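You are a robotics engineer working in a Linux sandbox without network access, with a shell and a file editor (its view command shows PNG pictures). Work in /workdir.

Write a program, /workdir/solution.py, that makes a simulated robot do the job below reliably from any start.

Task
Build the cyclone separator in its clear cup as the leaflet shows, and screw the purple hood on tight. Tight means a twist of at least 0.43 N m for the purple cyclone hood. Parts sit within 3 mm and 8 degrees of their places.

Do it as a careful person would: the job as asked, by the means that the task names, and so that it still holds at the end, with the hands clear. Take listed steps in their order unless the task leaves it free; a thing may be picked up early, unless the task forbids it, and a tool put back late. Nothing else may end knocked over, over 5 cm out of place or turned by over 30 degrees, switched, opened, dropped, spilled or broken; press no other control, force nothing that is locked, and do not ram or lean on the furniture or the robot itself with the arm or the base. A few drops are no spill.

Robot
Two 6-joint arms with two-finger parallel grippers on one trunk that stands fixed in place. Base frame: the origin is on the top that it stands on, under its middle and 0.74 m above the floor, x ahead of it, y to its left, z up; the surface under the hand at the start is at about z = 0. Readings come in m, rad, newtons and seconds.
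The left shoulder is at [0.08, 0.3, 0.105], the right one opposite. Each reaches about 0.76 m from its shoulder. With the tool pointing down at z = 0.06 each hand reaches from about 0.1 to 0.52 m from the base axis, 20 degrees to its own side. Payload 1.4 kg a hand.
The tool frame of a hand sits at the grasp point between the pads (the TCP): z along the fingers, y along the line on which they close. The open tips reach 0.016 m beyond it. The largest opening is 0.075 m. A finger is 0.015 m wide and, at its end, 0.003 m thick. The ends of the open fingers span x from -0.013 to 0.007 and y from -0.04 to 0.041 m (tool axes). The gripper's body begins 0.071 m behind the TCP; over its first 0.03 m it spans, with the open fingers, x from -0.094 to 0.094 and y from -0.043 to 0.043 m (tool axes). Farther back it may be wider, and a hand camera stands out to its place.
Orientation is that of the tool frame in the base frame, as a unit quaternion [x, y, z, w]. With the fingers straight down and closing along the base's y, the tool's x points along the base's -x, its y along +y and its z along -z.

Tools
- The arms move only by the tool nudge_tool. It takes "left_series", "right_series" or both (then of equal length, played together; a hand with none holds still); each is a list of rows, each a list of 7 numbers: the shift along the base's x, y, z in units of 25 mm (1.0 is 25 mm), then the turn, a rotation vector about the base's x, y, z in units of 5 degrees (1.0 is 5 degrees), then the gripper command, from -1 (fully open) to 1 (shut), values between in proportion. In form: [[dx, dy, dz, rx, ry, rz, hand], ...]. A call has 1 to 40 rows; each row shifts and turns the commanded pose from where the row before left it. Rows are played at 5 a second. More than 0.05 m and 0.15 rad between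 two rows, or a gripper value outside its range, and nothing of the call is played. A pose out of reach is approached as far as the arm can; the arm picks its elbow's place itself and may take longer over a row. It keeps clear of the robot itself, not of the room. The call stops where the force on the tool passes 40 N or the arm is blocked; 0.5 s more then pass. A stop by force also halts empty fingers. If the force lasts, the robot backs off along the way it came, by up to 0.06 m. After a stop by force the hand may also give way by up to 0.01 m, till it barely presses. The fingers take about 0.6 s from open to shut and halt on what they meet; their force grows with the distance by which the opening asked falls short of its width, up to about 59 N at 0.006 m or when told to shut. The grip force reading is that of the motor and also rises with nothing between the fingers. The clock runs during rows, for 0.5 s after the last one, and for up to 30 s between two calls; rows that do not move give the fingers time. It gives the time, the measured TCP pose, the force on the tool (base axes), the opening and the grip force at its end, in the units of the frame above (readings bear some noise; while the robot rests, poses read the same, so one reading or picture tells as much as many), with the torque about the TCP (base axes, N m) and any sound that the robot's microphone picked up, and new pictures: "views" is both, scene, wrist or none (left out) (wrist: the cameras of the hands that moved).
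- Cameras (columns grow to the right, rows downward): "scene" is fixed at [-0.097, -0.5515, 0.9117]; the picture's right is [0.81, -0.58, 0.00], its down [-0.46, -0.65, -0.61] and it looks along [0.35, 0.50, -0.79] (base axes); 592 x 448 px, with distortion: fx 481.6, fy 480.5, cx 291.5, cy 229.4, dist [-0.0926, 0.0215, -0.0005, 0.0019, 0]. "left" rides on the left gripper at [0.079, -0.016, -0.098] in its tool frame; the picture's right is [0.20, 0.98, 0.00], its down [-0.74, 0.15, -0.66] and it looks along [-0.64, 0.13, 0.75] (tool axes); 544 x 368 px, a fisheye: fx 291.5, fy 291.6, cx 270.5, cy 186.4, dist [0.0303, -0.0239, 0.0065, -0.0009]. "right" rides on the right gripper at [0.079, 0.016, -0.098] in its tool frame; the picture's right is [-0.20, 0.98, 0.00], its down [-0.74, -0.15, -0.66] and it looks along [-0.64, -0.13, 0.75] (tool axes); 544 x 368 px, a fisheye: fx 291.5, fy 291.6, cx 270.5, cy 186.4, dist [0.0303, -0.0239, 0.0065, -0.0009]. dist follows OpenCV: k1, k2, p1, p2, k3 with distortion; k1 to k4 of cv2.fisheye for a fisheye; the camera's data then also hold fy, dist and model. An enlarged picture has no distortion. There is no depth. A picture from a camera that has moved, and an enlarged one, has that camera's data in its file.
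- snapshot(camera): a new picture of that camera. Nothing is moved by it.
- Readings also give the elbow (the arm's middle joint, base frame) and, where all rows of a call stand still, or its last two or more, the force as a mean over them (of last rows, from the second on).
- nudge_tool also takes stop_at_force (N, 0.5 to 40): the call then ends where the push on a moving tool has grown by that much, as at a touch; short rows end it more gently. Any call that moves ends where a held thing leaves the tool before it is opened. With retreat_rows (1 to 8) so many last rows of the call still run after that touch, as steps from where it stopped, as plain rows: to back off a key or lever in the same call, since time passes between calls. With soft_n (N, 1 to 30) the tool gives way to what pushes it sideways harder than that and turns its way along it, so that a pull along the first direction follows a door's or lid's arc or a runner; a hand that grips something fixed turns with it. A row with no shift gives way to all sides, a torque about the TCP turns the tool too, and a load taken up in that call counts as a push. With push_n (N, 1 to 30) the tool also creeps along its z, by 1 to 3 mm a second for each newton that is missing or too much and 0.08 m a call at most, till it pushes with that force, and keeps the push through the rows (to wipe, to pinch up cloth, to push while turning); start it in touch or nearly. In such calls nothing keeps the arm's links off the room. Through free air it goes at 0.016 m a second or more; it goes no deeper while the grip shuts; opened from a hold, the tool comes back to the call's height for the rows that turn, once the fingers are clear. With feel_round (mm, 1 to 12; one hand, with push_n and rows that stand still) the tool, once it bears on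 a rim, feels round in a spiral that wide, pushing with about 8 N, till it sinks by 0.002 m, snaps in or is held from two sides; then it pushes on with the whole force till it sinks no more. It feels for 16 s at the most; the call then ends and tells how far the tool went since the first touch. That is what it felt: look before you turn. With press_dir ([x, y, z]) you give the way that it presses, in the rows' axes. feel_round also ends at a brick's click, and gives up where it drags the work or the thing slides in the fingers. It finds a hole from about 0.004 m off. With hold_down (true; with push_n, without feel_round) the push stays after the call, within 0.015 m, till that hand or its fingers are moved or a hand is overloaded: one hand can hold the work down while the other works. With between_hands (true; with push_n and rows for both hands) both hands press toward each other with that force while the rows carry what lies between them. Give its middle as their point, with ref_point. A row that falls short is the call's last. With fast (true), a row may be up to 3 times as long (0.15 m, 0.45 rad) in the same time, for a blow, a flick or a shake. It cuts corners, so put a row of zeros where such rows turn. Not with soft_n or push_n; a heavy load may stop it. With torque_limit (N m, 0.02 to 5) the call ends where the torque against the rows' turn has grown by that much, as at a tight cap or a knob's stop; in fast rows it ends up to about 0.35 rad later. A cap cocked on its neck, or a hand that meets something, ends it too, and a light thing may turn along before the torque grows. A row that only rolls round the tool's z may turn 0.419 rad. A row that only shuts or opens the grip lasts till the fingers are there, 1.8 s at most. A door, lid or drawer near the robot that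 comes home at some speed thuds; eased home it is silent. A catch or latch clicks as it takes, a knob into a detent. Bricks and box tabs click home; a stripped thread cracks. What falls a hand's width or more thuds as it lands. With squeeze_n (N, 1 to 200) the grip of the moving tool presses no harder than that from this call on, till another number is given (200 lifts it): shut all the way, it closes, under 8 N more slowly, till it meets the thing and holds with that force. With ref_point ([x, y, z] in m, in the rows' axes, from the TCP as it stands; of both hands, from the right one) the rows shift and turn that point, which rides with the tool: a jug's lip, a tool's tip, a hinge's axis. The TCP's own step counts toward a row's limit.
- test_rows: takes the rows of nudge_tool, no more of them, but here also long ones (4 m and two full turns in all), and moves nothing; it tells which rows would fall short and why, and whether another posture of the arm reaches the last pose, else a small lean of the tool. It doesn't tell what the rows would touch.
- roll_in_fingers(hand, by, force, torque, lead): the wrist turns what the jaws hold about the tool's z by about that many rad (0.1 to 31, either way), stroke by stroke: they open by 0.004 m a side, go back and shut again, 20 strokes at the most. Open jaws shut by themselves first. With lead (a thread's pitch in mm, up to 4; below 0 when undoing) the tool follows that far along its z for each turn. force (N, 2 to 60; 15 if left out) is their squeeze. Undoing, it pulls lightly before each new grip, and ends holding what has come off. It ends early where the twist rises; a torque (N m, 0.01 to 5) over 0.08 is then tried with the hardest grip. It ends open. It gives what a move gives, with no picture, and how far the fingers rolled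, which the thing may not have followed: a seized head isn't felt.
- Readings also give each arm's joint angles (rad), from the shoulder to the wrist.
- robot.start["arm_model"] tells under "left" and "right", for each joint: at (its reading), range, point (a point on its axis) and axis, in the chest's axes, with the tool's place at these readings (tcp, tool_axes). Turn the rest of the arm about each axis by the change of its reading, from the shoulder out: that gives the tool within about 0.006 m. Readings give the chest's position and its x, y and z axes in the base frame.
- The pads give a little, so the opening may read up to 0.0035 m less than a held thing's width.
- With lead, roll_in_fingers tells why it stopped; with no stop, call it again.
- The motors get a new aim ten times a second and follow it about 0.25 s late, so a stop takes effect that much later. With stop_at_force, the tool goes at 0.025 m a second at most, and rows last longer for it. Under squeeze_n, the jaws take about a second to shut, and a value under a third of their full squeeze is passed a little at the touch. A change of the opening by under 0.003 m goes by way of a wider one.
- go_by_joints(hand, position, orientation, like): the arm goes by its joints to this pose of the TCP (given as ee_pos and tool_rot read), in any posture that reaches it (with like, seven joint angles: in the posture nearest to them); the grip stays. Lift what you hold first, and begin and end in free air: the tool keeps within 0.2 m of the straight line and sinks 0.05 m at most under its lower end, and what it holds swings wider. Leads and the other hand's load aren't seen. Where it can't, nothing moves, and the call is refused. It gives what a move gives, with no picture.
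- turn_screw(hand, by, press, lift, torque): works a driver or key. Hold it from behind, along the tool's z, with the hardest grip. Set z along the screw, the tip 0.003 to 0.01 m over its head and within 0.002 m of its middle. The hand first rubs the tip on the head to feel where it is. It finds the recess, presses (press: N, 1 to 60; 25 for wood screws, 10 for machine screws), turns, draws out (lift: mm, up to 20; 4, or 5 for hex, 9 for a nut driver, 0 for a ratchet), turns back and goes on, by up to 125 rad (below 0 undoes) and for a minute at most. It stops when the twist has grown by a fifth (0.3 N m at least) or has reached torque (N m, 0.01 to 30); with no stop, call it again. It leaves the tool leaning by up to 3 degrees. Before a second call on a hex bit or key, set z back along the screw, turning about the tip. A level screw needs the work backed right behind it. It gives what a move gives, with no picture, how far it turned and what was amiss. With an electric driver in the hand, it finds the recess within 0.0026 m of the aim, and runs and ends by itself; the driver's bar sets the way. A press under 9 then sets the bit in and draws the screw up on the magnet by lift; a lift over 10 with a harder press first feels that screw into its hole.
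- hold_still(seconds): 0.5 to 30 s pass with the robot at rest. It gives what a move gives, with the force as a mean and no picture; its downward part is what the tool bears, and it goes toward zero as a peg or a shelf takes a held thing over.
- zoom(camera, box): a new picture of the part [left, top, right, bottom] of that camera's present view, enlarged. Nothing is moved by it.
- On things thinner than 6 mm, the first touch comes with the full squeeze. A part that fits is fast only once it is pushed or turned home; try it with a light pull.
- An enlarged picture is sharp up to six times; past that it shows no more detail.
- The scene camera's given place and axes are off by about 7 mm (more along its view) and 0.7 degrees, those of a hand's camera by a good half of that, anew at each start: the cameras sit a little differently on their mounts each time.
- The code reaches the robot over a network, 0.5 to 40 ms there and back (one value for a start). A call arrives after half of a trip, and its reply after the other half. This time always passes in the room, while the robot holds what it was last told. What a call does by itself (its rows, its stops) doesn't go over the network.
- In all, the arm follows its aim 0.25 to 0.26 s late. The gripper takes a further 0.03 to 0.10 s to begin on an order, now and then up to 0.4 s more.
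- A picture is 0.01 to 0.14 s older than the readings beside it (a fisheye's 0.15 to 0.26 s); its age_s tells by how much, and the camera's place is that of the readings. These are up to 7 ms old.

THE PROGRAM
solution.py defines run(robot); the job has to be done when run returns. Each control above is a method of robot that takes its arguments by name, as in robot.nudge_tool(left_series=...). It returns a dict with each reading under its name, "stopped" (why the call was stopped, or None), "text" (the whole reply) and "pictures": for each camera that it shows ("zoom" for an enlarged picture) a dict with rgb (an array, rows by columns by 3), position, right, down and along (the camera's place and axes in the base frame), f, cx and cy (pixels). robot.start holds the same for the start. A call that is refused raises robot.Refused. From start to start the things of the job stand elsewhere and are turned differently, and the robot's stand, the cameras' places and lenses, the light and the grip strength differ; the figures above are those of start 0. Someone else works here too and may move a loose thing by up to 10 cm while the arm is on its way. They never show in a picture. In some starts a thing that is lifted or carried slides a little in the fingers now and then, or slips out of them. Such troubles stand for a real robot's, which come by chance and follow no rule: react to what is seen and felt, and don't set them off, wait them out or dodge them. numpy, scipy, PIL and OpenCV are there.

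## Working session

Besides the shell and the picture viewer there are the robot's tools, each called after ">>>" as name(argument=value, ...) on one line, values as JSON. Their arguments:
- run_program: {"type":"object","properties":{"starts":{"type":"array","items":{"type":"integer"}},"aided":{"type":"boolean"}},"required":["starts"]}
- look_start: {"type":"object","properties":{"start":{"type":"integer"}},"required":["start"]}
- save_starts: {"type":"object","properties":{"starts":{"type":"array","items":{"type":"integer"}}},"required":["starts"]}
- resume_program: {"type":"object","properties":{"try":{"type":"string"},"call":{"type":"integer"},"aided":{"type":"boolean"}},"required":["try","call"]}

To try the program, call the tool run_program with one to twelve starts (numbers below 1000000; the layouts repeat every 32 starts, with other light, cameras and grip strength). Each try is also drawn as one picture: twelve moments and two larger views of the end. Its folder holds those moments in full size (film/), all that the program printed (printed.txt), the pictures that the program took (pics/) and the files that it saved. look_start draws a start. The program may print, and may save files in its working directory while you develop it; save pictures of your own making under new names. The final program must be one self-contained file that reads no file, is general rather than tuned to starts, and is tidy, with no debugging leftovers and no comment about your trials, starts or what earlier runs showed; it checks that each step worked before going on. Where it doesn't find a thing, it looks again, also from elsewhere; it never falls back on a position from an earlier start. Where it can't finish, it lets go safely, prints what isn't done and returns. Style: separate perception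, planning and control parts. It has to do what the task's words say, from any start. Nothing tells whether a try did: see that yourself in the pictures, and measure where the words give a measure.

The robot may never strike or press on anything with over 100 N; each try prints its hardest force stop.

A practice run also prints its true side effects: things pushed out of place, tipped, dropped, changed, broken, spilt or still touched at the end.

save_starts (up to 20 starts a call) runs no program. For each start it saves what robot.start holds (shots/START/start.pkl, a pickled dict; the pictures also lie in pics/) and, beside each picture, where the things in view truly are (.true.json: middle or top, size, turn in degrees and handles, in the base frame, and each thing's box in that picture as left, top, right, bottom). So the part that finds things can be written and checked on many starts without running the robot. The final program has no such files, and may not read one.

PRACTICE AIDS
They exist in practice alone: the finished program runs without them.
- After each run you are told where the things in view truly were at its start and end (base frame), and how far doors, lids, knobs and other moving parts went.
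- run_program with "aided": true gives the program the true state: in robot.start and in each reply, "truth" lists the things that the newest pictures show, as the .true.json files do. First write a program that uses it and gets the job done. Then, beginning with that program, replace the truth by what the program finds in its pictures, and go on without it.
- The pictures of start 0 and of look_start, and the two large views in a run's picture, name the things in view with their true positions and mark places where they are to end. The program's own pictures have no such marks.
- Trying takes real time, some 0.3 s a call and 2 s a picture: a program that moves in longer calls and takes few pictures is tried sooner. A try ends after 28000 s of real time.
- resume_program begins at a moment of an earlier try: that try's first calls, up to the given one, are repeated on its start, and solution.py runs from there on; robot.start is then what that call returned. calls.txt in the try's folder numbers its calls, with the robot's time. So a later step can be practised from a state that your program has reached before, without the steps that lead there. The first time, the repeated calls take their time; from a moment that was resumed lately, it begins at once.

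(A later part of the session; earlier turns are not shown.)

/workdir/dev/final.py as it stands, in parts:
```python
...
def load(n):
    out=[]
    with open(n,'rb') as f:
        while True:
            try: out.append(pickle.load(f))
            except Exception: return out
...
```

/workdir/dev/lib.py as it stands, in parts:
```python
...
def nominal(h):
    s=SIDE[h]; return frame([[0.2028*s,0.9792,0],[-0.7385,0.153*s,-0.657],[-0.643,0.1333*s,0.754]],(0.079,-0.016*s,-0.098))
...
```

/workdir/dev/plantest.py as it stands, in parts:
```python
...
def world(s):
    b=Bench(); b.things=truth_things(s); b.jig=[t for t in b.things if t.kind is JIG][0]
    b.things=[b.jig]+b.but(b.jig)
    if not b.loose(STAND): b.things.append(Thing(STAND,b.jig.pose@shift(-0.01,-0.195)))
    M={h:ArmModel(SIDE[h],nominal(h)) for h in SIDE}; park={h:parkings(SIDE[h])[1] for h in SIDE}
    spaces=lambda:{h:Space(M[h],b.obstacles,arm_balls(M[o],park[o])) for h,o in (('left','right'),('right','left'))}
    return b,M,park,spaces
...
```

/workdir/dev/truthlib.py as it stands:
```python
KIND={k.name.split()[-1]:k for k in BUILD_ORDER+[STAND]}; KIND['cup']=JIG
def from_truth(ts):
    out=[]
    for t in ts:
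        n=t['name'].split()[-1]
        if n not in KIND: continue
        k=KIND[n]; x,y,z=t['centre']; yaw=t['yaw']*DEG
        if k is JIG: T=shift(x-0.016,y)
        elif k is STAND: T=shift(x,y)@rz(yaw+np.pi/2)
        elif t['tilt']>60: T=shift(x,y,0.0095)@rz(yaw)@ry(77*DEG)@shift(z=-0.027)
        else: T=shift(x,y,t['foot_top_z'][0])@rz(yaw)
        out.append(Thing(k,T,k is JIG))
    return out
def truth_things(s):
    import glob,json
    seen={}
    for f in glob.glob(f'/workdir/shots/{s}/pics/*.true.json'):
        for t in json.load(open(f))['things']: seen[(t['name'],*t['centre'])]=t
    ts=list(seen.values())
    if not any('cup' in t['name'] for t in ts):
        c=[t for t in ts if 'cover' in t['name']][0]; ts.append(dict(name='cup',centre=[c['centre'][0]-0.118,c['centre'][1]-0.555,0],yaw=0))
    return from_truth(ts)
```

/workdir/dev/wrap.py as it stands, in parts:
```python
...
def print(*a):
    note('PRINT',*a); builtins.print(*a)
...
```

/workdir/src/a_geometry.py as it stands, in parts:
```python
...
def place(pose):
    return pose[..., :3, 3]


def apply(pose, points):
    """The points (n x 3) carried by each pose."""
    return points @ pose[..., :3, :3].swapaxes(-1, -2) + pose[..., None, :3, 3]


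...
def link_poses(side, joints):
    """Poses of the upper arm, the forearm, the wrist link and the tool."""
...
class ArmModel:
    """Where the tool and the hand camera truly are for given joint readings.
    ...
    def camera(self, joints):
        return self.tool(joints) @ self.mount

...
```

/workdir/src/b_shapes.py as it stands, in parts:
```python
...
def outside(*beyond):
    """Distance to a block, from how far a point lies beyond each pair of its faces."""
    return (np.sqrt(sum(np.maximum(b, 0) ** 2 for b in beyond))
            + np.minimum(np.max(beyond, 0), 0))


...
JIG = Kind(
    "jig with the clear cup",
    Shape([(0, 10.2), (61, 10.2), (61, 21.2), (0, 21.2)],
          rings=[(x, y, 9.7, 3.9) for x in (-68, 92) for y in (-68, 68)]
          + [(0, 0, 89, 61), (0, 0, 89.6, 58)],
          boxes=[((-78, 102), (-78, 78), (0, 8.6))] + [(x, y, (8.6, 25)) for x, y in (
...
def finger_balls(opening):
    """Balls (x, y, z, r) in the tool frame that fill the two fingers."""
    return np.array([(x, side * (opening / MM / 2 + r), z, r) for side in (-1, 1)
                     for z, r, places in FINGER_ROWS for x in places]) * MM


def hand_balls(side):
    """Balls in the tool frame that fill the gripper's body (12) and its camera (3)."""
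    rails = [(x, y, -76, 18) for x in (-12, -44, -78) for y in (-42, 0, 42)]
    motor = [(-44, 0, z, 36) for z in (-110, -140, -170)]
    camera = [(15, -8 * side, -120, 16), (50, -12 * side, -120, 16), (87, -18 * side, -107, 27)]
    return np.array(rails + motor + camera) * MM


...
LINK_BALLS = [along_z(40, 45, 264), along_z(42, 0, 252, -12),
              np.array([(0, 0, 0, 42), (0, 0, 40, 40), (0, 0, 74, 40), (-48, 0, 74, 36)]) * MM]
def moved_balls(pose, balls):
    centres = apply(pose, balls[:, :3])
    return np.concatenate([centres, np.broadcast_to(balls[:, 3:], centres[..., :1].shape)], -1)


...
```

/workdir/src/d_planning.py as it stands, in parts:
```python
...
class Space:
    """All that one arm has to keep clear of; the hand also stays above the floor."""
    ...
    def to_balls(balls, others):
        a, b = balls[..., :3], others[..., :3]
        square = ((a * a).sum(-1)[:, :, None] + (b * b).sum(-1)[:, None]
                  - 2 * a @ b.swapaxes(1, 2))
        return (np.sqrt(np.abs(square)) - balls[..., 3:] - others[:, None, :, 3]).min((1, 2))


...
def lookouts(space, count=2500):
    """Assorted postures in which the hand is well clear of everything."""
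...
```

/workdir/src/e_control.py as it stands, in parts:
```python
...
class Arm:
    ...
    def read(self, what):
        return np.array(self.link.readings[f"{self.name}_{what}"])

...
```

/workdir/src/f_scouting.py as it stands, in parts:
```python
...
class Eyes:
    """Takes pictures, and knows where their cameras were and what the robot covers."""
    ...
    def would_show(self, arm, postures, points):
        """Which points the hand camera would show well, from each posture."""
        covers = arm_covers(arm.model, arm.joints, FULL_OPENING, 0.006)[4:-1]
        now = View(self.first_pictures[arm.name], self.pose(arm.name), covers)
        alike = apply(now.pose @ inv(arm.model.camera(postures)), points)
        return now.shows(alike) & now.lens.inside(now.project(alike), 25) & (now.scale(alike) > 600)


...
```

```bash
cd /workdir; cat src/g_job.py; cat dev/wrap.py; cat dev/drop.py
```

```text
# =============================================================================
# The job: building
# =============================================================================

ATTEMPTS = 8
PRESS = 0.007           # how far the aim goes beyond a seat, to press the part home
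STALLED = 0.0045        # a part that stays this much higher than its aim has caught on something
WIGGLE = np.vstack([circle(2 * MM, 5, -0.003), (0, 0, -0.003)])
NUDGES = np.array([(0, 0), (0, 0), (1.5, 0), (-1.5, 0), (0, 1.5), (0, -1.5)]) * MM
TIGHT_TWIST = 0.58      # N m over the twist of free running; 0.43 is asked for
THREAD_STIFFNESS = 0.028 / DEG
LEAST_TURN, MOST_TURN = 270 * DEG, 1000 * DEG


class Screwing:
    """Turns the hood on its thread, stroke by stroke, and keeps count."""

    def __init__(self, hood):
        self.hood, self.turned, self.moments = hood, 0.0, []

    @property
    def lacking(self):
        """How much twist is still to come; the readings include the joints' friction."""
        if not self.moments:
            return TIGHT_TWIST
        return TIGHT_TWIST + np.clip(np.median(self.moments), 0, 0.3) - self.moments[-1]

    def tools(self, grips):
        """Tool poses for grips on the hood, at the height that it has now come down to."""
        return shift(z=-THREAD_LEAD * self.turned) @ shift(*place(self.hood.pose)) @ grips

    def tighten(self, arm, stroke):
        """Clockwise strokes till the twist says that the hood is tight."""
        while self.lacking > 0.03:
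            if self.turned > MOST_TURN:
                raise Trouble("it does not get tight")
            arm.grip(self.hood)
            angle, end = 0.0, STROKE_STEP * (len(stroke) - 1)
            while self.lacking > 0.03 and angle < end - DEG:
                step = min(np.clip(self.lacking / THREAD_STIFFNESS, 3 * DEG, 20 * DEG), end - angle)
                way = self.tools(rz(-angle - step * np.r_[0.5, 1]) @ stroke[0])
                arm.straight(shift(z=-PRESS) @ way, TRAVEL, touching=True)
                if not arm.holds(HOOD):
                    raise Trouble("the fingers have slipped off")
                angle, self.turned = angle + step, self.turned + step
                self.moments.append(arm.read("moment")[2])
            arm.let_go(openings(HOOD)[0])
            if self.lacking > 0.03:
                arm.straight(self.tools(stroke[::-4]), TRAVEL)

    def undo(self, arm, stroke):
        """Strokes the other way, till the hood is off its thread."""
        for _ in range(int(self.turned / (STROKE_STEP * (len(stroke) - 1)) + 1.5)):
            arm.straight(self.tools(stroke[::4]), TRAVEL)
            arm.grip(self.hood)
            self.turned = max(0, self.turned - STROKE_STEP * (len(stroke) - 1))
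            arm.straight(self.tools(stroke[::-4]), CARRY, touching=True)
            arm.let_go(openings(HOOD)[0])


class Job:
    def __init__(self, robot):
        link = Link(robot)
        self.arms = {name: Arm(link, name) for name in SIDE}
        self.bench = Bench()
        self.mover = Mover(self.arms, self.bench)
        self.eyes = Eyes(link, self.arms, self.bench)
        self.scout = Scout(self.arms, self.bench, self.eyes, self.mover)
        self.to_do, self.failed_moves, self.screwing = list(BUILD_ORDER), [], None

    def run(self):
        self.mover.rise()
        self.scout.survey()
        while self.to_do:
            self.persist(self.screw_on if self.to_do[0] is HOOD else self.build_in, self.to_do[0])
            self.to_do.pop(0)

    def persist(self, step, kind):
        """Tries the next step till it reports that it is done."""
        self.failed_moves = []
        for _ in range(ATTEMPTS):
            try:
                if step(kind):
                    return
            except Trouble as trouble:
                print(f"The {kind.name}: {trouble}.")
                try:
                    self.free_hand()
                except Trouble as trouble:
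                    print(f"While drawing back: {trouble}.")
        raise Trouble(f"the {kind.name} could not be put in its place")

    def build_in(self, kind):
        """Makes one move with a part; whether that has put it in its seat."""
        self.scout.update(kind)
        move = self.choose_move(kind)
        arm = self.arms[move.hand]
        try:
            self.pick(arm, move)
            self.put(arm, move.spot)
        except Trouble:
            self.failed_moves.append(move)
            raise
        return move.thing.fixed

    def choose_move(self, kind):
        """The best move, shunning those that are like the ones that failed."""
        planner = MovePlanner(self.mover.spaces())
        thing, seat = planner.match(self.bench.loose(kind), self.bench.seats(kind))
        moves = planner.moves(thing, seat, lambda: self.bench.stopovers(thing))
        if not moves:
            raise Trouble("neither hand can get at it")
        return min(moves, key=lambda move: move.cost
                   + 1.5 * sum(move.resembles(other) for other in self.failed_moves) ** 2)

    def pick(self, arm, move):
        thing = move.thing
        self.mover.travel(arm, arm.model.solve(thing.pose @ move.grip @ BACK_OFF),
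                          openings(thing.kind)[0])
        self.scout.confirm(arm, thing)
        tool = thing.pose @ move.grip
        arm.check_reach(tool)
        arm.straight([tool @ shift(z=-0.035), tool], APPROACH)
        arm.settle(tool, PAD, 1.8 * MM)
        arm.grip(thing)
        arm.straight([shift(z=LIFT) @ arm.tool], APPROACH)
        self.scout.check_grip(arm)

    def carry(self, arm, spot):
        """Brings the held part over the spot, turned as suits the arm best."""
        thing = arm.load.thing
        options = rz(np.arange(0, 2 * np.pi - DEG, spot.period or 3 * DEG)) @ inv(arm.load.pose)
        costs = place_cost(self.mover.space(arm), thing, spot, options)
        if not np.isfinite(costs.min()):
            raise Trouble("it cannot be put in as it is held")
        grip = options[costs.argmin()]
        self.mover.travel(arm, arm.model.solve(over_spot(arm.model, thing.kind, spot, grip)))
        arm.check_reach(spot.pose @ grip)

    def put(self, arm, spot):
        thing = arm.load.thing
        self.carry(arm, spot)
        target = spot.pose
        for nudge in NUDGES:
            above = shift(z=spot.entry + LOOK_ABOVE) @ tool_for(arm, target, spot.period)
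            arm.straight([above], APPROACH)
            self.scout.check_grip(arm)
            target, _ = self.scout.apparent(arm, spot, arm.held)
            if self.lower(arm, spot, shift(*nudge) @ target):
                break
        else:
            raise Trouble("it does not go in")
        thing.pose = spot.pose @ inv(target) @ arm.held.pose
        arm.let_go(openings(thing.kind)[1])
        self.mover.back_off(arm)
        self.verify(arm, thing, spot)

    def lower(self, arm, spot, target):
        """Lowers the held part onto the target; whether it went all the way."""
        tool = tool_for(arm, target, spot.period)
        poised = shift(z=spot.entry + 0.003) @ tool
        arm.straight([poised], INSERT)
        arm.settle(poised, place(arm.load.pose), 1.2 * MM)
        first = max(spot.entry - 0.009, -PRESS)
        for height in np.linspace(first, -PRESS, int(np.ceil((first + PRESS) / 0.02)) + 1):
            for way in (shift(z=[height]), shift(*WIGGLE.T) @ shift(z=height)):
                arm.straight(way @ tool, INSERT, touching=True)
                if place(arm.held.pose)[2] - place(target)[2] < max(height, 0) + STALLED:
                    break
            else:
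                return False
        arm.settle(shift(z=-0.002) @ tool, place(arm.load.pose), 1.0 * MM)
        return True

    def verify(self, arm, thing, spot):
        """Looks at a part that has been let go, and notes it as built in if it sits well."""
        target, view = self.scout.apparent(arm, spot, thing)
        seated = target @ rz(spin_to(spot.pose, thing.pose, spot.period))
        fit = measure_seated([view], thing.at(seated), self.bench.but(thing))
        if fit.support < SURE - 0.1:
            self.bench.things.remove(thing)
            raise Trouble("it cannot be made out where it was put")
        error = inv(seated) @ fit.pose
        thing.pose = spot.pose @ inv(target) @ fit.pose
        if spot.final:
            too_high = place(error)[2] > 3.5 * MM or tilt(error) > (
                3 * DEG if thing.kind.shape.radius > 0.04 else 6 * DEG)
            if too_high or norm(place(error)[:2]) > 5 * MM:
                raise Trouble("it does not sit right")
            thing.pose, thing.fixed = spot.pose @ rz(heading(inv(spot.pose) @ thing.pose)), True
            self.bench.things = self.bench.but(thing) + [thing]

    def screw_on(self, kind):
        """Puts the hood on if need be, and screws it tight; takes it back if it jams."""
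        if not self.screwing:
            if not self.build_in(kind):
                return False
            self.screwing = Screwing(self.bench.assembly[-1])
        screwing = self.screwing
        hand, stroke = screwing_stroke(self.mover.spaces(), screwing.hood)
        if hand is None:
            raise Trouble("neither hand can turn it")
        arm, start = self.arms[hand], screwing.tools(stroke[0])
        self.mover.travel(arm, arm.model.solve(start @ BACK_OFF), openings(kind)[0])
        arm.straight([start], APPROACH)
        screwing.tighten(arm, stroke)
        if screwing.turned < LEAST_TURN:
            screwing.undo(arm, stroke)
            screwing.hood.fixed, self.screwing = False, None
            raise Trouble("it jams before it is down")
        self.mover.back_off(arm)
        return True

    def free_hand(self):
        """After a trouble: puts down what is held, and draws the hand back."""
        arm = self.mover.active
        if not arm:
            return
        thing = arm.load.thing if arm.load else None
        if thing and not thing.fixed and arm.holds(thing.kind):
            for spot in self.bench.stopovers(arm.held):
                try:
                    return self.put(arm, spot)
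                except Trouble:
                    if not arm.load:
                        break
        if arm.load and not thing.fixed:
            self.bench.things.remove(thing)
        arm.let_go(min(max(arm.opening, arm.width + 0.011), FULL_OPENING))
        self.mover.back_off(arm)


def run(robot):
    job = Job(robot)
    try:
        job.run()
    except Trouble as trouble:
        names = ", ".join(dict.fromkeys(kind.name for kind in job.to_do))
        print(f"Stopped: {trouble}. Not done: {names}; the hood is not screwed tight.")
    try:
        if job.mover.active:
            job.mover.park(job.mover.active)
    except Trouble as trouble:
        print(f"The hand could not be parked: {trouble}.")


# ============================ development logging ============================
import pickle,io,os,time,traceback,builtins
class DEV:
    log=[]; views=[]; truth=[]; job=None; t0=time.time(); notes=[]; moves=[]
def note(*a):
    s='%6.1f '%(DEV.job.arms['left'].link.readings['clock'] if DEV.job else 0)+' '.join(str(x) for x in a)
    with open('notes.txt','a') as f: f.write(s+'\n')
def print(*a):
    note('PRINT',*a); builtins.print(*a)
class _P(pickle.Pickler):
    def persistent_id(s,o):
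        if isinstance(o,Kind): return ('kind',o.name)
        if isinstance(o,View) and hasattr(o,'num'): return ('view',o.num,o.pose.tolist(),None if o.table_tint is None else list(o.table_tint))
        if isinstance(o,Thing): return ('thing',o.kind.name,o.pose.tolist(),o.fixed)
        if isinstance(o,Fit): return ('fit',o.pose.tolist(),o.motion.tolist(),float(o.support),o.count,o.information.tolist())
def _dump(o):
    b=io.BytesIO(); _P(b).dump(o); return b.getvalue()
def _append(name,o):
    with open(name,'ab') as f: pickle.dump(o,f)
def _r(v,k=1): return '['+' '.join('%.*f'%(k,x) for x in np.ravel(v))+']'
def _true_pose(t):
    n=t['name'].split()[-1]; k=KIND.get(n)
    if k is None or 'centre' not in t: return None
    return k,np.array(t['centre']),t
def _vs_truth(thing):
    j=DEV.job.bench.jig
    if j is None or DEV.true_jig is None: return ''
    W=DEV.true_jig@inv(j.pose); m=apply(W,thing.middle[None])[0]
    c=[x for x in map(_true_pose,DEV.truth) if x and x[0] is thing.kind]
    if not c: return 'no truth'
    k,p,t=min(c,key=lambda x:norm(x[1]-m))
    s='err%s tilt %.1f/%s'%(_r((m-p)*1000),tilt(thing.pose)/DEG,t['tilt'])
    if k.period: s+=' yaw %.1f'%(wrap(heading(W@thing.pose)-t['yaw']*DEG-(np.pi/2 if k is STAND else 0),k.period)/DEG)
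    return s+' true%s'%_r(p*1000,0)
DEV.true_jig=None
KIND={k.name.split()[-1]:k for k in BUILD_ORDER+[STAND]}
_call=Link.call
def _logged_call(self,control,**a):
    r=_call(self,control,**a)
    if r.get('truth'):
        DEV.truth=r['truth']
        for t in r['truth']:
            if t['name'].endswith('cup') and DEV.true_jig is None: DEV.true_jig=shift(t['centre'][0]-0.016,t['centre'][1])
    if control=='test_rows' and 'every row is in reach' not in r['text']: note('  test_rows:',r['text'][:260].replace('\n',' '))
    if control=='nudge_tool':
        extra=[l for l in r['text'].split('\n') if not l.startswith(('left','right','chest','clock','truth','head'))]
        if extra: note('  >>',str(extra)[:300])
    return r
Link.call=_logged_call
_view=Eyes.view
def _logged_view(self,camera,picture):
    v=_view(self,camera,picture); v.num=len(DEV.views); DEV.views.append(None)
    os.makedirs('dbg',exist_ok=True); cv2.imwrite('dbg/%03d.png'%v.num,picture['rgb'][...,::-1],[cv2.IMWRITE_PNG_COMPRESSION,1]); cv2.imwrite('dbg/%03dc.png'%v.num,v.covered)
    _append('views.pkl',dict(num=v.num,camera=camera,meta={k:x for k,x in picture.items() if k!='rgb'},truth=DEV.truth,pose=v.pose,clock=self.link.readings['clock'],
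        arms={h:dict(joints=a.joints,readout=a.readout,trend=a.trend,errors=a.model.errors,mount=a.model.nominal_mount,width=a.width,force=a.read('ft_force')) for h,a in self.arms.items()}))
    return v
Eyes.view=_logged_view
def _wrap(name):
    f=globals()[name]
    def g(*a):
        blob=_dump(a); t=time.process_time(); r=f(*a); t=time.process_time()-t
        n=len(DEV.log); DEV.log.append(None); j=DEV.job.bench.jig
        _append('log.pkl',dict(n=n,name=name,args=blob,result=_dump(r),jig=None if j is None else j.pose,true_jig=DEV.true_jig))
        vs=a[0] if isinstance(a[0],list) else [a[0]]; tag='#%d %s v%s %.1fs'%(n,name,vs[-1].num if vs else None,t)
        if name=='find': note(tag,a[1].name,len(r),'of',a[2],*[_r(x.middle*1000,0) for x in r])
        elif name=='has_left':
            if r: note(tag,a[1].kind.name,'LEFT')
        elif name=='measure_camera': note(tag,'reach %.1f sup %.2f n %d'%(a[2],r[1].support,r[1].count),_r(mmdeg(gap(r[0],a[0].pose))))
        elif name=='measure_tcp': note(tag,None if r is None else _r((r-place(inv(a[1])))*1000))
        elif name=='measure_assembly': note(tag,'sup %.2f n %d'%(r.support,r.count),'top moves',_r((a[1][-1].at(r.motion@a[1][-1].pose).middle-a[1][-1].middle)*1000),_r(mmdeg(gap(r.motion,np.eye(4)))[3:]))
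        else: note(tag,a[1].kind.name.split()[-1],'sup %.2f n %d'%(r.support,r.count),'moved',_r(mmdeg(gap(r.pose,a[1].pose))),_vs_truth(a[1].at(r.pose)))
        return r
    globals()[name]=g
def mmdeg(v): return np.asarray(v)*np.repeat([1000,1/DEG],3)
for _n in 'find has_left measure_camera measure_tcp measure_assembly measure_loose measure_held measure_seated'.split(): _wrap(_n)
_follow=Arm.follow
def _logged_follow(self,corners,speed,touching=False):
    q0,a0,t0,l0=self.readout,self.aim,self.trend.copy(),self.lags.copy()
    try: _follow(self,corners,speed,touching)
    finally:
        T=self.model.tool(np.array(corners[-1]))
        _append('moves.pkl',dict(arm=self.name,q0=q0,aim0=a0,trend0=t0,lags=l0,corners=np.array(corners),speed=speed,touching=touching,q=self.readout,aim=self.aim,trend=self.trend,load=self.load.thing.kind.name if self.load else None))
        note('   %s v%.2f%s at'%(self.name[0],speed,'T' if touching else ''),_r(place(self.tool)*1000,0),'err',_r(mmdeg(gap(self.tool,T))),'F',_r(self.read('ft_force'),0),'Mz %.2f'%self.read('moment')[2],'w %.1f'%(self.width*1000))
Arm.follow=_logged_follow
def _trace(cls,name,after=None):
    f=getattr(cls,name)
    def g(self,*a):
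        t=time.time(); r=f(self,*a); note('== %s %.0fs real %.0f'%(name,time.time()-t,time.time()-DEV.t0),after(self,a,r) if after else ''); return r
    setattr(cls,name,g)
def _move(s,a,m):
    arm=s.arms[m.hand]; q=arm.model.solve(m.thing.pose@m.grip); u=arm.model.solve(m.spot.pose@m.grip_at_spot)
    return '%s %s cost %.1f pitch %.0f final %s'%(m.thing.kind.name.upper(),m.hand,m.cost,np.degrees(np.arcsin(-m.grip[2,0])),m.spot.final)+_r(q/DEG,0)+_r(u/DEG,0)
_trace(Job,'choose_move',_move)
_trace(Scout,'calibrate',lambda s,a,r:_r(a[0].model.errors/np.r_[[DEG]*6,[MM]*3,[DEG]*3,[MM]*3,[DEG]*3])+' resid '+' '.join('%.1f'%(norm(apply(a[0].model.camera(q)@inv(c),s.bench.jig.middle[None])[0]-s.bench.jig.middle)*1000) for q,c,_ in a[0].calibration.sightings))
def _surveyed(s,a,r):
    seen={}
    for v in _load('views.pkl'):
        for t in v['truth']: seen[(t['name'],*t['centre'])]=t
    DEV.truth=list(seen.values())
    return 'base '+_r(place(s.bench.robot_base)*1000)+(' true offset '+_r(mmdeg(gap(s.bench.jig.pose,DEV.true_jig))) if DEV.true_jig is not None else '')+''.join('\n         %s %s'%(t.kind.name.split()[-1],_vs_truth(t)) for t in s.bench.things[1:])
def _load(name):
    out=[]
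    with open(name,'rb') as f:
        while True:
            try: out.append(pickle.load(f))
            except EOFError: return out
_trace(Scout,'survey',_surveyed)
_trace(Job,'lower',lambda s,a,r:str(r)+' z %.1f'%((place(a[0].held.pose)[2]-place(a[2])[2])*1000))
_init=Job.__init__
def _job_init(self,robot): _init(self,robot); DEV.job=self
Job.__init__=_job_init
_run=run
def run(robot):
    try: _run(robot)
    except Exception: print(traceback.format_exc()[-1200:])
    note('END real %.0f'%(time.time()-DEV.t0)); builtins.print('end; to do:',len(DEV.job.to_do),'real %.0f'%(time.time()-DEV.t0))
import resource
_run2=run
def run(robot):
    _run2(robot); note('END maxrss MB',resource.getrusage(resource.RUSAGE_SELF).ru_maxrss//1024,'cpu %.0f'%time.process_time())


# ---- practice only: let parts fall on purpose, to see how they land and to try the recovery
class DROP:
    rng=np.random.default_rng(int(os.getcwd().split('start')[-1])+1000*int(os.getcwd().split('/')[-1][:3])); at=None; done=0; chance={}; default=1.0; stats_only=False; last=None
_carry=Job.carry
def _dropping_carry(self,arm,spot):
    key=len(self.to_do)
    if key!=DROP.last and spot.final:
        DROP.last=key
        if DROP.rng.random()<DROP.chance.get(arm.load.thing.kind,DROP.default): DROP.at=DROP.rng.uniform(0.05,1.0)
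    try: _carry(self,arm,spot)
    finally: DROP.at=None
Job.carry=_dropping_carry
_play=Arm.play
def _dropping_play(self,aims,**o):
    if DROP.at is None or not self.load or len(aims)<4: return _play(self,aims,**o)
    f,DROP.at=DROP.at,None; k=min(max(1,int(f*len(aims))),len(aims)-1,36); batch=np.array(list(aims[:k])+[aims[min(k+i,len(aims)-1)] for i in range(3)])
    ser=self.series(batch); rows=ser[self.name+'_series']; kind=self.load.thing.kind
    for r in rows[k:]: r[6]=1-2*min(kind.width*MM+0.012,FULL_OPENING)/FULL_OPENING
    P=self.model.tool(batch[k])@self.load.pose
    self.link.call('nudge_tool',**ser); self.aim=batch[-1]; self.link.call('hold_still',seconds=2); self.set_fingers(0.0)
    seen={}
    for cam in ('scene',self.name):
        for t in self.link.call('snapshot',camera=cam).get('truth',[]): seen[(t['name'],*t['centre'])]=t
    W=DEV.true_jig@inv(DEV.job.bench.jig.pose); known=[apply(W,t.middle[None])[0] for t in DEV.job.bench.but(self.load.thing)]
    out=[t for t in seen.values() if t['name'].split()[-1] in KIND and min(norm(np.array(t['centre'])-q) for q in known)>0.012]
    rel=lambda p:_r((np.array(p)-place(DEV.true_jig))*1000,0)
    note('DROP %s f%.2f from'%(kind.name.split()[-1],f),rel(place(W@P)),'->',*['%s %s tilt %s;'%(t['name'].split()[-1],rel(t['centre']),t['tilt']) for t in out])
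    raise Trouble('dropped on purpose')
Arm.play=_dropping_play
```

```bash
cd /workdir; cat /tmp/body.py; ls dev; cat dev/lib.py; cat dev/plantest.py; sed -n '/^class Link/,$p' solution.py | tail -50
```

```text
exec(open('/workdir/dev/lib.py').read())
import re
D=pickle.load(open('/workdir/runs/028_start32/body.pkl','rb')); M=ArmModel(-1.0,nominal('right'))
from collections import Counter
print(Counter(re.sub(r'[-\d.]+','N',re.search(r'\(row \d+: ([^;]*)',t).group(1)) if 'fall short' in t else 'ok' for _,_,t in D))
good=[];bad=[]
for Q,o,t in D:
    if 'fall short' not in t: good+=[(q,o) for q in Q[4:]]; continue
    k=int(re.search(r'\(row (\d+):',t).group(1))-1
    good+=[(q,o) for q in Q[4:k]]
    if 'body' in t or 'itself' in t: bad.append((Q[k],o,t))
mast=Thing(MAST,np.eye(4)); foot=Thing(ARM_FOOT,shift(*M.foot))
def feats(q,o):
    L=link_poses(-1.0,q); T=L[3]; f=moved_balls(T,finger_balls(o)); h=moved_balls(T,hand_balls(-1.0)); w=moved_balls(L[2],LINK_BALLS[2]); fo=moved_balls(L[1],LINK_BALLS[1])
    d=lambda th,b:(th.distance(b[:,:3])-b[:,3]).min()
    up=moved_balls(L[0],LINK_BALLS[0])
    return [d(th,b) for th in (mast,foot) for b in (f,h[:12],h[12:],w)]+[Space.to_balls(b[None],up[None])[0] for b in (f,h[:12],h[12:])]
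F=np.array([feats(q,o) for q,o,_ in bad])*1000; G=np.array([feats(q,o) for q,o in good[::3]])*1000
names='mast:fing body cam wrist foot:fing body cam wrist upper:fing body cam'.split()
print(len(F),len(G))
am=F.argmin(1)
for i,n in enumerate(names):
    v=F[am==i,i]
    print(i,n,len(v),np.percentile(v,[0,10,50,90,100]).round() if len(v) else '', 'good min',G[:,i].min().round())
pickle.dump((good,bad,F,G),open('/tmp/body.pkl','wb'))
base.py
bundle.py
cal0.py
cam.py
digest.py
dims.py
drop.py
drop_stats.py
e1.py
e10.py
e11.py
e12.py
e13.py
e2.py
e3.py
e4.py
e5.py
e6.py
e7.py
e8.py
e9.py
exp_lib2.py
explore_lib.py
final.py
geo.py
kin.py
lib.py
model0.py
photo.py
plantest.py
remeasure.py
sag.py
shapes0.py
truthlib.py
w.py
wrap.py
import sys,json,glob,pickle,time,os
for f in sorted(glob.glob('/workdir/src/[a-g]*.py')): exec(compile(open(f).read(),f,'exec'))
np.set_printoptions(precision=3,suppress=True,linewidth=170)
exec(open('/workdir/dev/truthlib.py').read())
def draw(view,things,others=(),scale=1.5,col=(0,255,0),im=None,mask=True):
    if im is None:
        im=view.picture['rgb'].copy()
        if mask: im[view.covered>0]=im[view.covered>0]*0.7+np.array([70,0,0])
        im=cv2.resize(im,None,fx=scale,fy=scale,interpolation=cv2.INTER_CUBIC)
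    if things:
        for u,v in Outline(view,things,others).pixels: cv2.circle(im,(int(((u+.5)*scale-.5)*16),int(((v+.5)*scale-.5)*16)),10,col,-1,cv2.LINE_AA,4)
    return im
def tile(ims,cols,path='/tmp/m.png',scale=1):
    ims=[cv2.resize(i,None,fx=scale,fy=scale,interpolation=cv2.INTER_AREA) for i in ims] if scale!=1 else ims
    h=max(i.shape[0] for i in ims); w=max(i.shape[1] for i in ims); M=np.zeros((h*((len(ims)+cols-1)//cols),w*cols,3),np.uint8)
    for k,i in enumerate(ims): M[k//cols*h:k//cols*h+i.shape[0],k%cols*w:k%cols*w+i.shape[1]]=i
    cv2.imwrite(path,M[...,::-1])
def label(im,t): im=im.copy(); cv2.putText(im,t,(5,18),0,0.55,(0,0,0),3); cv2.putText(im,t,(5,18),0,0.55,(255,255,0),1); return im
def nominal(h):
    s=SIDE[h]; return frame([[0.2028*s,0.9792,0],[-0.7385,0.153*s,-0.657],[-0.643,0.1333*s,0.754]],(0.079,-0.016*s,-0.098))
def q6(r,h): return np.array(r[h+'_joint angles'])[[0,1,3,4,5,6]]
def mmdeg(v): return np.round(np.asarray(v)*np.repeat([1000,1/DEG],3),1)
import io
KINDS={k.name:k for k in list(globals().values()) if isinstance(k,Kind)}
def _loadall(name):
    out=[]
    if not os.path.exists(name): return out
    with open(name,'rb') as f:
        while True:
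            try: out.append(pickle.load(f))
            except EOFError: return out
class Run:
    def __init__(s,n):
        n=str(n).split('.')+['*']; s.dir=sorted(glob.glob('/workdir/runs/%03d_start%s'%(int(n[0]),n[1])))[-1]; s.views=_loadall(s.dir+'/views.pkl'); s.log=_loadall(s.dir+'/log.pkl'); s.cache={}
        s.jig=next((e['jig'] for e in s.log if e['jig'] is not None),None); s.true_jig=s.log[-1]['true_jig'] if s.log else None
    @property
    def moves(s): return _loadall(s.dir+'/moves.pkl')
    def view(s,n,pose=None,tint=None):
        m=s.views[n]; v=View(dict(m['meta'],rgb=cv2.imread(s.dir+'/dbg/%03d.png'%n)[...,::-1].copy()),m['pose'] if pose is None else np.array(pose),[])
        v.covered=cv2.imread(s.dir+'/dbg/%03dc.png'%n,0); v.table_tint=None if tint is None else np.array(tint); v.num=n; v.info=m; return v
    def un(s,blob):
        things={}
        class U(pickle.Unpickler):
            def persistent_load(u,p):
                if p[0]=='kind': return KINDS[p[1]]
                if p[0]=='view': return s.view(*p[1:])
                if p[0]=='thing': return things.setdefault(str(p),Thing(KINDS[p[1]],np.array(p[2]),p[3]))
                if p[0]=='fit': return Fit(np.array(p[1]),np.array(p[2]),p[3],p[4],np.array(p[5]))
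        return U(io.BytesIO(blob)).load()
    def call(s,n): e=s.log[n]; return e['name'],s.un(e['args']),s.un(e['result'])
    def truth(s,vnum):
        "true things of a view, in the program's world"
        W=s.jig@inv(s.true_jig); return [t.at(W@t.pose) for t in from_truth(s.views[vnum]['truth'])]
    def picture(s,n,scale=1,again=False):
        name,a,r=s.call(n)
        if again: r=globals()[name](*a)
        v=a[0][-1] if isinstance(a[0],list) else a[0]
        if name=='measure_camera': v.pose=r[0]; return label(draw(v,[a[1]],scale=scale),'#%d %.2f'%(n,r[1].support))
        if name=='measure_assembly': return label(draw(v,[t.at(r.motion@t.pose) for t in a[1]],a[2],scale=scale),'#%d %.2f'%(n,r.support))
        im=draw(v,[a[1]],a[2],scale=scale,col=(255,0,0))
        if name=='has_left': return label(im,'#%d %s'%(n,r))
        return label(draw(v,[a[1].at(r.pose)],a[2],scale=scale,im=im),'#%d %s %.2f'%(n,name[8:],r.support))
exec(open('/workdir/dev/lib.py').read())
def world(s):
    b=Bench(); b.things=truth_things(s); b.jig=[t for t in b.things if t.kind is JIG][0]
    b.things=[b.jig]+b.but(b.jig)
    if not b.loose(STAND): b.things.append(Thing(STAND,b.jig.pose@shift(-0.01,-0.195)))
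    M={h:ArmModel(SIDE[h],nominal(h)) for h in SIDE}; park={h:parkings(SIDE[h])[1] for h in SIDE}
    spaces=lambda:{h:Space(M[h],b.obstacles,arm_balls(M[o],park[o])) for h,o in (('left','right'),('right','left'))}
    return b,M,park,spaces
def main(s):
    b,M,park,spaces=world(s); out='L%-2d %s'%(s,(place(b.jig.pose)[:2]*1000).round()); t0=time.time()
    for kind in BUILD_ORDER:
        if not b.loose(kind): out+=' %s:missing'%kind.name.split()[-1]; continue
        for _ in range(4):
            P=MovePlanner(spaces()); thing,seat=P.match(b.loose(kind),b.seats(kind)); ms=P.moves(thing,seat,lambda:b.stopovers(thing))
            if not ms: out+=' %s:NONE'%kind.name.split()[-1][:4]; break
            m=ms[0]
            if m.cost>3 or kind is CONE: out+=' %s%s%.0f'%('' if kind is CONE else kind.name.split()[-1][:4]+':',m.hand[0],m.cost)+('' if m.spot.final else '>')
            if m.spot.final: break
            thing.pose=m.spot.pose
        thing.pose,thing.fixed=seat.pose,True; b.things=b.but(thing)+[thing]
    h,g=screwing_stroke(spaces(),b.assembly[-1]); print(out,'screw',h,len(g),'%.0fs'%(time.time()-t0),flush=True)
if __name__=='__main__':
    for s in sys.argv[1:]: main(int(s))
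    setattr(cls,name,g)
def _move(s,a,m):
    arm=s.arms[m.hand]; q=arm.model.solve(m.thing.pose@m.grip); u=arm.model.solve(m.spot.pose@m.grip_at_spot)
    return '%s %s cost %.1f pitch %.0f final %s'%(m.thing.kind.name.upper(),m.hand,m.cost,np.degrees(np.arcsin(-m.grip[2,0])),m.spot.final)+_r(q/DEG,0)+_r(u/DEG,0)
_trace(Job,'choose_move',_move)
_trace(Scout,'calibrate',lambda s,a,r:_r(a[0].model.errors/np.r_[[DEG]*6,[MM]*3,[DEG]*3,[MM]*3,[DEG]*3])+' resid '+' '.join('%.1f'%(norm(apply(a[0].model.camera(q)@inv(c),s.bench.jig.middle[None])[0]-s.bench.jig.middle)*1000) for q,c,_ in a[0].calibration.sightings))
def _surveyed(s,a,r):
    seen={}
    for v in _load('views.pkl'):
        for t in v['truth']: seen[(t['name'],*t['centre'])]=t
    DEV.truth=list(seen.values())
    return 'base '+_r(place(s.bench.robot_base)*1000)+(' true offset '+_r(mmdeg(gap(s.bench.jig.pose,DEV.true_jig))) if DEV.true_jig is not None else '')+''.join('\n         %s %s'%(t.kind.name.split()[-1],_vs_truth(t)) for t in s.bench.things[1:])
def _load(name):
    out=[]
    with open(name,'rb') as f:
        while True:
            try: out.append(pickle.load(f))
            except EOFError: return out
_trace(Scout,'survey',_surveyed)
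_trace(Job,'lower',lambda s,a,r:str(r)+' z %.1f'%((place(a[0].held.pose)[2]-place(a[2])[2])*1000))
_init=Job.__init__
def _job_init(self,robot): _init(self,robot); DEV.job=self
Job.__init__=_job_init
_run=run
def run(robot):
    try: _run(robot)
    except Exception: print(traceback.format_exc()[-1200:])
    note('END real %.0f'%(time.time()-DEV.t0)); builtins.print('end; to do:',len(DEV.job.to_do),'real %.0f'%(time.time()-DEV.t0))
import resource
_run2=run
def run(robot):
    _run2(robot); note('END maxrss MB',resource.getrusage(resource.RUSAGE_SELF).ru_maxrss//1024,'cpu %.0f'%time.process_time())
import re
def run(robot):
    job=Job(robot); job.mover.rise(); rng=np.random.default_rng(0); out=[]
    for arm in job.arms.values(): job.mover.park(arm)
    arm=job.arms['right']; t0=time.time()
    sp=job.mover.space(arm)
    while len(out)<700 and time.time()-t0<500:
        if rng.random()<0.6: a=rng.uniform(-110,110)*DEG; p=arm.model.foot+np.r_[np.cos(a),np.sin(a),0]*rng.uniform(0.05,0.22)
        else: a=rng.uniform(-130,100)*DEG; p=np.r_[np.cos(a),np.sin(a),0]*rng.uniform(0.03,0.17)
        p[2]=rng.uniform(0.01,0.16); az=np.arctan2(*(p-arm.model.foot)[1::-1])
        T=shift(*p)@pointing(az+rng.uniform(-110,110)*DEG,rng.uniform(-35,55)*DEG); q=backward(arm.side,T)
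        if joint_room(q)<0.03: continue
        az=np.clip(az,-100*DEG,50*DEG); up=backward(arm.side,shift(*arm.model.foot)@rz(az)@shift(0.28,0,0.2)@pointing(0,25*DEG))
        Q=np.vstack([np.linspace(arm.aim,up,5)[1:],up+(q-up)*np.linspace(0.3,1,36)[:,None]])
        if sp.clearance(Q,0.05).min()>0.045: continue
        opening=rng.choice([0.0,0.075]); arm.opening=opening
        text=_call(arm.link,'test_rows',**arm.series(Q))['text']; out.append((Q,opening,text[:400]))
    pickle.dump(out,open('body.pkl','wb')); builtins.print(len(out))
```

```bash
cd /workdir; cat > /tmp/body2.py <<'E'
exec(open('/workdir/dev/lib.py').read())
good,bad,F,G=pickle.load(open('/tmp/body.pkl','rb')); M=ArmModel(-1.0,nominal('right'))
def balls(items):
    out=[]
    for q,o in items:
        L=link_poses(-1.0,q); T=L[3]
        out.append((np.vstack([moved_balls(T,finger_balls(o)),moved_balls(T,hand_balls(-1.0))]),moved_balls(L[0],LINK_BALLS[0])))
    return np.array([a for a,b in out]),np.array([b for a,b in out])
B,BU=balls([(q,o) for q,o,_ in bad]); Gd,GU=balls(good[::2])
nf=len(finger_balls(0))
def cyl(b,c,r,h): return (outside(np.hypot(b[...,0]-c[0],b[...,1]-c[1])-r,b[...,2]-h)-b[...,3]).min(1)
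def clear(b,u,p):
    rf,hf,rm,hm,rm2,mu=p
    return np.min([cyl(b,M.foot,rf,hf),cyl(b,(0,0),rm,hm),cyl(b,(0,0),rm2,0.4),Space.to_balls(b[:,nf:],u)-mu],0)
from scipy.optimize import differential_evolution
def loss(p): return 6*np.clip(clear(B,BU,p)/0.01,0,1).mean()+np.clip(-clear(Gd,GU,p)/0.01,0,1).mean()*3
r=differential_evolution(loss,[(0.04,0.11),(0.05,0.2),(0.04,0.1),(0.02,0.2),(0.01,0.08),(0,0.04)],maxiter=12,popsize=8,seed=0)
print(r.x*1000,r.fun,np.percentile(clear(B,BU,r.x)*1000,[10,50,75,90,97,100]),np.percentile(clear(Gd,GU,r.x)*1000,[0,1,3,10]))
E
time python3 /tmp/body2.py
```

```text
[ 98.415 129.352  68.386  92.884  20.432   0.   ] 0.4199744733178422 [-34.259 -19.487 -11.485  -4.223   0.256  38.667] [-56.714 -29.307 -21.1    -6.58 ]
real	1m21.163s
user	1m15.553s
sys	0m6.818s
```

```bash
cd /workdir; cat > /tmp/cal.py <<'E'
exec(open('/workdir/dev/plantest.py').read().split("if __name__")[0])
import types
st=pickle.load(open('/workdir/shots/0/start.pkl','rb'))
for s in (0,4,10,12,13):
    b,M,park,spaces=world(s); b.things=[b.jig]; out='L%d %s'%(s,place(b.jig.pose)[:2])
    for h,sp in spaces().items():
        sp.floor=0.11
        arm=types.SimpleNamespace(model=M[h],joints=park[h],name=h)
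        eyes=types.SimpleNamespace(first_pictures=st['pictures'],pose=lambda n:M[n].camera(park[n]))
        for n in (2500,6000):
            P=lookouts(sp,n); sh=Eyes.would_show(eyes,arm,P,apply(b.jig.pose,JIG.dabs)).mean(1)
            out+=' | %s %d: %d %d %d'%(h,len(P),(sh>.8).sum(),(sh>.7).sum(),(sh>.55).sum())
    print(out)
E
time python3 /tmp/cal.py; cat dev/w.py; grep -h "hood sup" runs/026_*/notes.txt | cut -c1-120
```

```text
L0 [0.292 0.065] | left 678: 20 36 50 | left 1645: 51 85 116 | right 662: 17 30 57 | right 1592: 45 83 134
L4 [ 0.292 -0.035] | left 670: 22 44 68 | left 1628: 53 104 152 | right 668: 21 41 50 | right 1621: 41 86 112
L10 [ 0.292 -0.335] | left 601: 5 8 14 | left 1459: 10 18 30 | right 670: 7 15 23 | right 1626: 17 37 58
L12 [ 0.292 -0.235] | left 631: 11 24 29 | left 1532: 27 50 66 | right 670: 6 12 23 | right 1626: 10 33 55
L13 [ 0.292 -0.335] | left 601: 5 8 14 | left 1459: 10 18 30 | right 670: 7 15 23 | right 1626: 17 37 58
exec(open('/workdir/dev/lib.py').read())
def wpic(R,n,scale=1.7):
    name,a,r=R.call(n); r=globals()[name](*a); v=a[0][-1] if isinstance(a[0],list) else a[0]
    o=Outline(v,[a[1].at(r.pose)],a[2]); o.search(3); m,w,_=o.compare(np.eye(4),a[1].middle,0.7)
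    im=draw(v,[],scale=scale)
    for (x,y),ww in zip(o.pixels,w): cv2.circle(im,(int(((x+.5)*scale-.5)*16),int(((y+.5)*scale-.5)*16)),14,(int(255*(1-ww)),int(255*ww),0),-1,cv2.LINE_AA,4)
    print(n,r.support,w.mean(),v.picture.get('age_s'),v.scale(a[1].middle)); return im
if __name__=='__main__': tile([wpic(Run(x.split(":")[0]),int(x.split(':')[1])) for x in sys.argv[1:]],2)
 505.9 #263 measure_loose v214 0.2s hood sup 0.62 n 536 moved [0.7 -1.6 0.1 -0.3 0.2 0.0] err[-0.0 -2.3 0.2] tilt 0.4/0 
 510.7 #265 measure_held v215 0.6s hood sup 0.57 n 443 moved [-0.4 0.6 0.1 -0.0 -0.1 0.0] err[-0.1 -2.0 0.8] tilt 1.3/1 
 518.7 #266 measure_held v216 0.7s hood sup 0.55 n 442 moved [-0.2 -0.1 -0.1 0.0 0.2 -0.0] err[-0.4 0.3 -0.4] tilt 0.8/0
 531.3 #269 measure_seated v218 0.2s hood sup 0.55 n 513 moved [0.3 -0.2 0.5 -0.1 -0.0 0.0] err[0.3 -0.3 0.4] tilt 0.2/0
 490.8 #250 measure_loose v206 0.3s hood sup 0.60 n 477 moved [-1.5 0.3 0.3 -0.3 0.2 0.0] err[0.9 -1.5 0.4] tilt 0.4/0 t
 497.9 #252 measure_held v207 0.7s hood sup 0.58 n 432 moved [0.2 0.8 -0.3 0.0 -0.1 -0.0] err[0.2 -1.7 0.1] tilt 0.9/1 t
 506.1 #253 measure_held v208 0.7s hood sup 0.55 n 431 moved [-0.1 -0.1 -0.1 -0.0 0.2 -0.0] err[-0.0 -0.0 1.0] tilt 0.6/
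 519.8 #256 measure_seated v210 0.2s hood sup 0.56 n 489 moved [-0.9 -0.5 1.0 -0.1 -0.0 0.0] err[0.2 -0.8 1.7] tilt 0.1/
 516.4 #277 measure_loose v223 0.3s hood sup 0.61 n 469 moved [-0.8 1.9 1.9 0.1 0.2 -0.0] err[0.3 -0.5 1.9] tilt 0.2/0 t
 521.4 #279 measure_held v224 0.7s hood sup 0.57 n 414 moved [0.2 0.1 -0.2 -0.3 -0.0 0.0] err[0.6 -1.6 1.8] tilt 0.8/1 t
 529.2 #280 measure_held v225 0.7s hood sup 0.58 n 410 moved [0.0 -0.1 -0.0 0.1 -0.0 -0.0] err[0.9 -0.2 0.5] tilt 0.4/0 
 542.1 #283 measure_seated v227 0.2s hood sup 0.60 n 432 moved [0.6 0.5 -0.4 -0.1 -0.3 0.0] err[-0.5 0.4 0.8] tilt 0.2/0
 458.9 #235 measure_loose v242 0.2s hood sup 0.59 n 504 moved [-1.7 0.7 1.7 -0.3 0.2 0.0] err[0.3 -0.4 1.7] tilt 0.3/0 t
 463.8 #237 measure_held v243 0.7s hood sup 0.56 n 427 moved [0.5 0.0 -0.4 0.0 0.2 -0.0] err[0.8 -0.7 1.5] tilt 1.8/1 tr
 471.4 #238 measure_held v244 0.7s hood sup 0.56 n 426 moved [0.3 -0.1 0.1 -0.1 -0.1 0.0] err[0.9 -0.8 0.1] tilt 0.4/1 t
 486.6 #241 measure_seated v246 0.1s hood sup 0.53 n 467 moved [-0.1 -0.4 0.7 -0.2 0.0 -0.0] err[-0.0 -0.1 1.2] tilt 0.2
 393.9 #220 measure_loose v155 0.3s hood sup 0.59 n 434 moved [-0.1 -0.2 -0.8 0.0 0.2 -0.0] err[1.2 -0.4 -0.6] tilt 0.5/
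 399.5 #222 measure_held v156 0.7s hood sup 0.54 n 379 moved [-1.0 0.4 0.4 0.3 -0.0 -0.0] err[0.2 -0.1 -0.2] tilt 1.9/2 
 407.9 #223 measure_held v157 0.6s hood sup 0.55 n 378 moved [-0.3 0.2 -0.1 0.2 0.3 -0.0] err[0.1 0.6 0.7] tilt 0.9/0 tr
 422.5 #226 measure_seated v159 0.2s hood sup 0.58 n 392 moved [-0.0 0.2 1.0 0.1 0.2 -0.0] err[0.2 0.2 1.5] tilt 0.2/0 t
 434.3 #232 measure_loose v194 0.2s hood sup 0.59 n 395 moved [-1.3 1.3 -1.1 0.2 0.1 -0.0] err[1.1 0.2 -1.0] tilt 0.4/0 
 441.1 #234 measure_held v195 0.6s hood sup 0.57 n 361 moved [-0.5 0.6 -0.4 0.3 0.5 -0.0] err[0.5 0.4 -1.2] tilt 2.5/2 t
 450.2 #235 measure_held v196 0.6s hood sup 0.57 n 361 moved [0.4 -0.0 -0.2 -0.2 -0.8 0.0] err[0.2 -0.1 1.1] tilt 0.1/0 
 462.7 #238 measure_seated v198 0.2s hood sup 0.61 n 383 moved [0.2 0.2 1.0 0.3 0.2 0.0] err[0.5 0.0 1.5] tilt 0.4/0 tru
real	0m1.714s
user	0m2.693s
sys	0m0.148s
```

```bash
cd /workdir; python3 dev/w.py 26.34:263 26.34:269 26.39:237 26.42:220
```

```text
263 0.6173360154468055 0.6166397601577589 0.219 2550.1807187438058
269 0.557722276657361 0.5617270413482307 0.234 3212.0472579875645
237 0.5555583748356946 0.5536762394090989 0.187 3149.739309264356
220 0.5903993754533013 0.58531938724633 0.178 2433.8448015630265
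```

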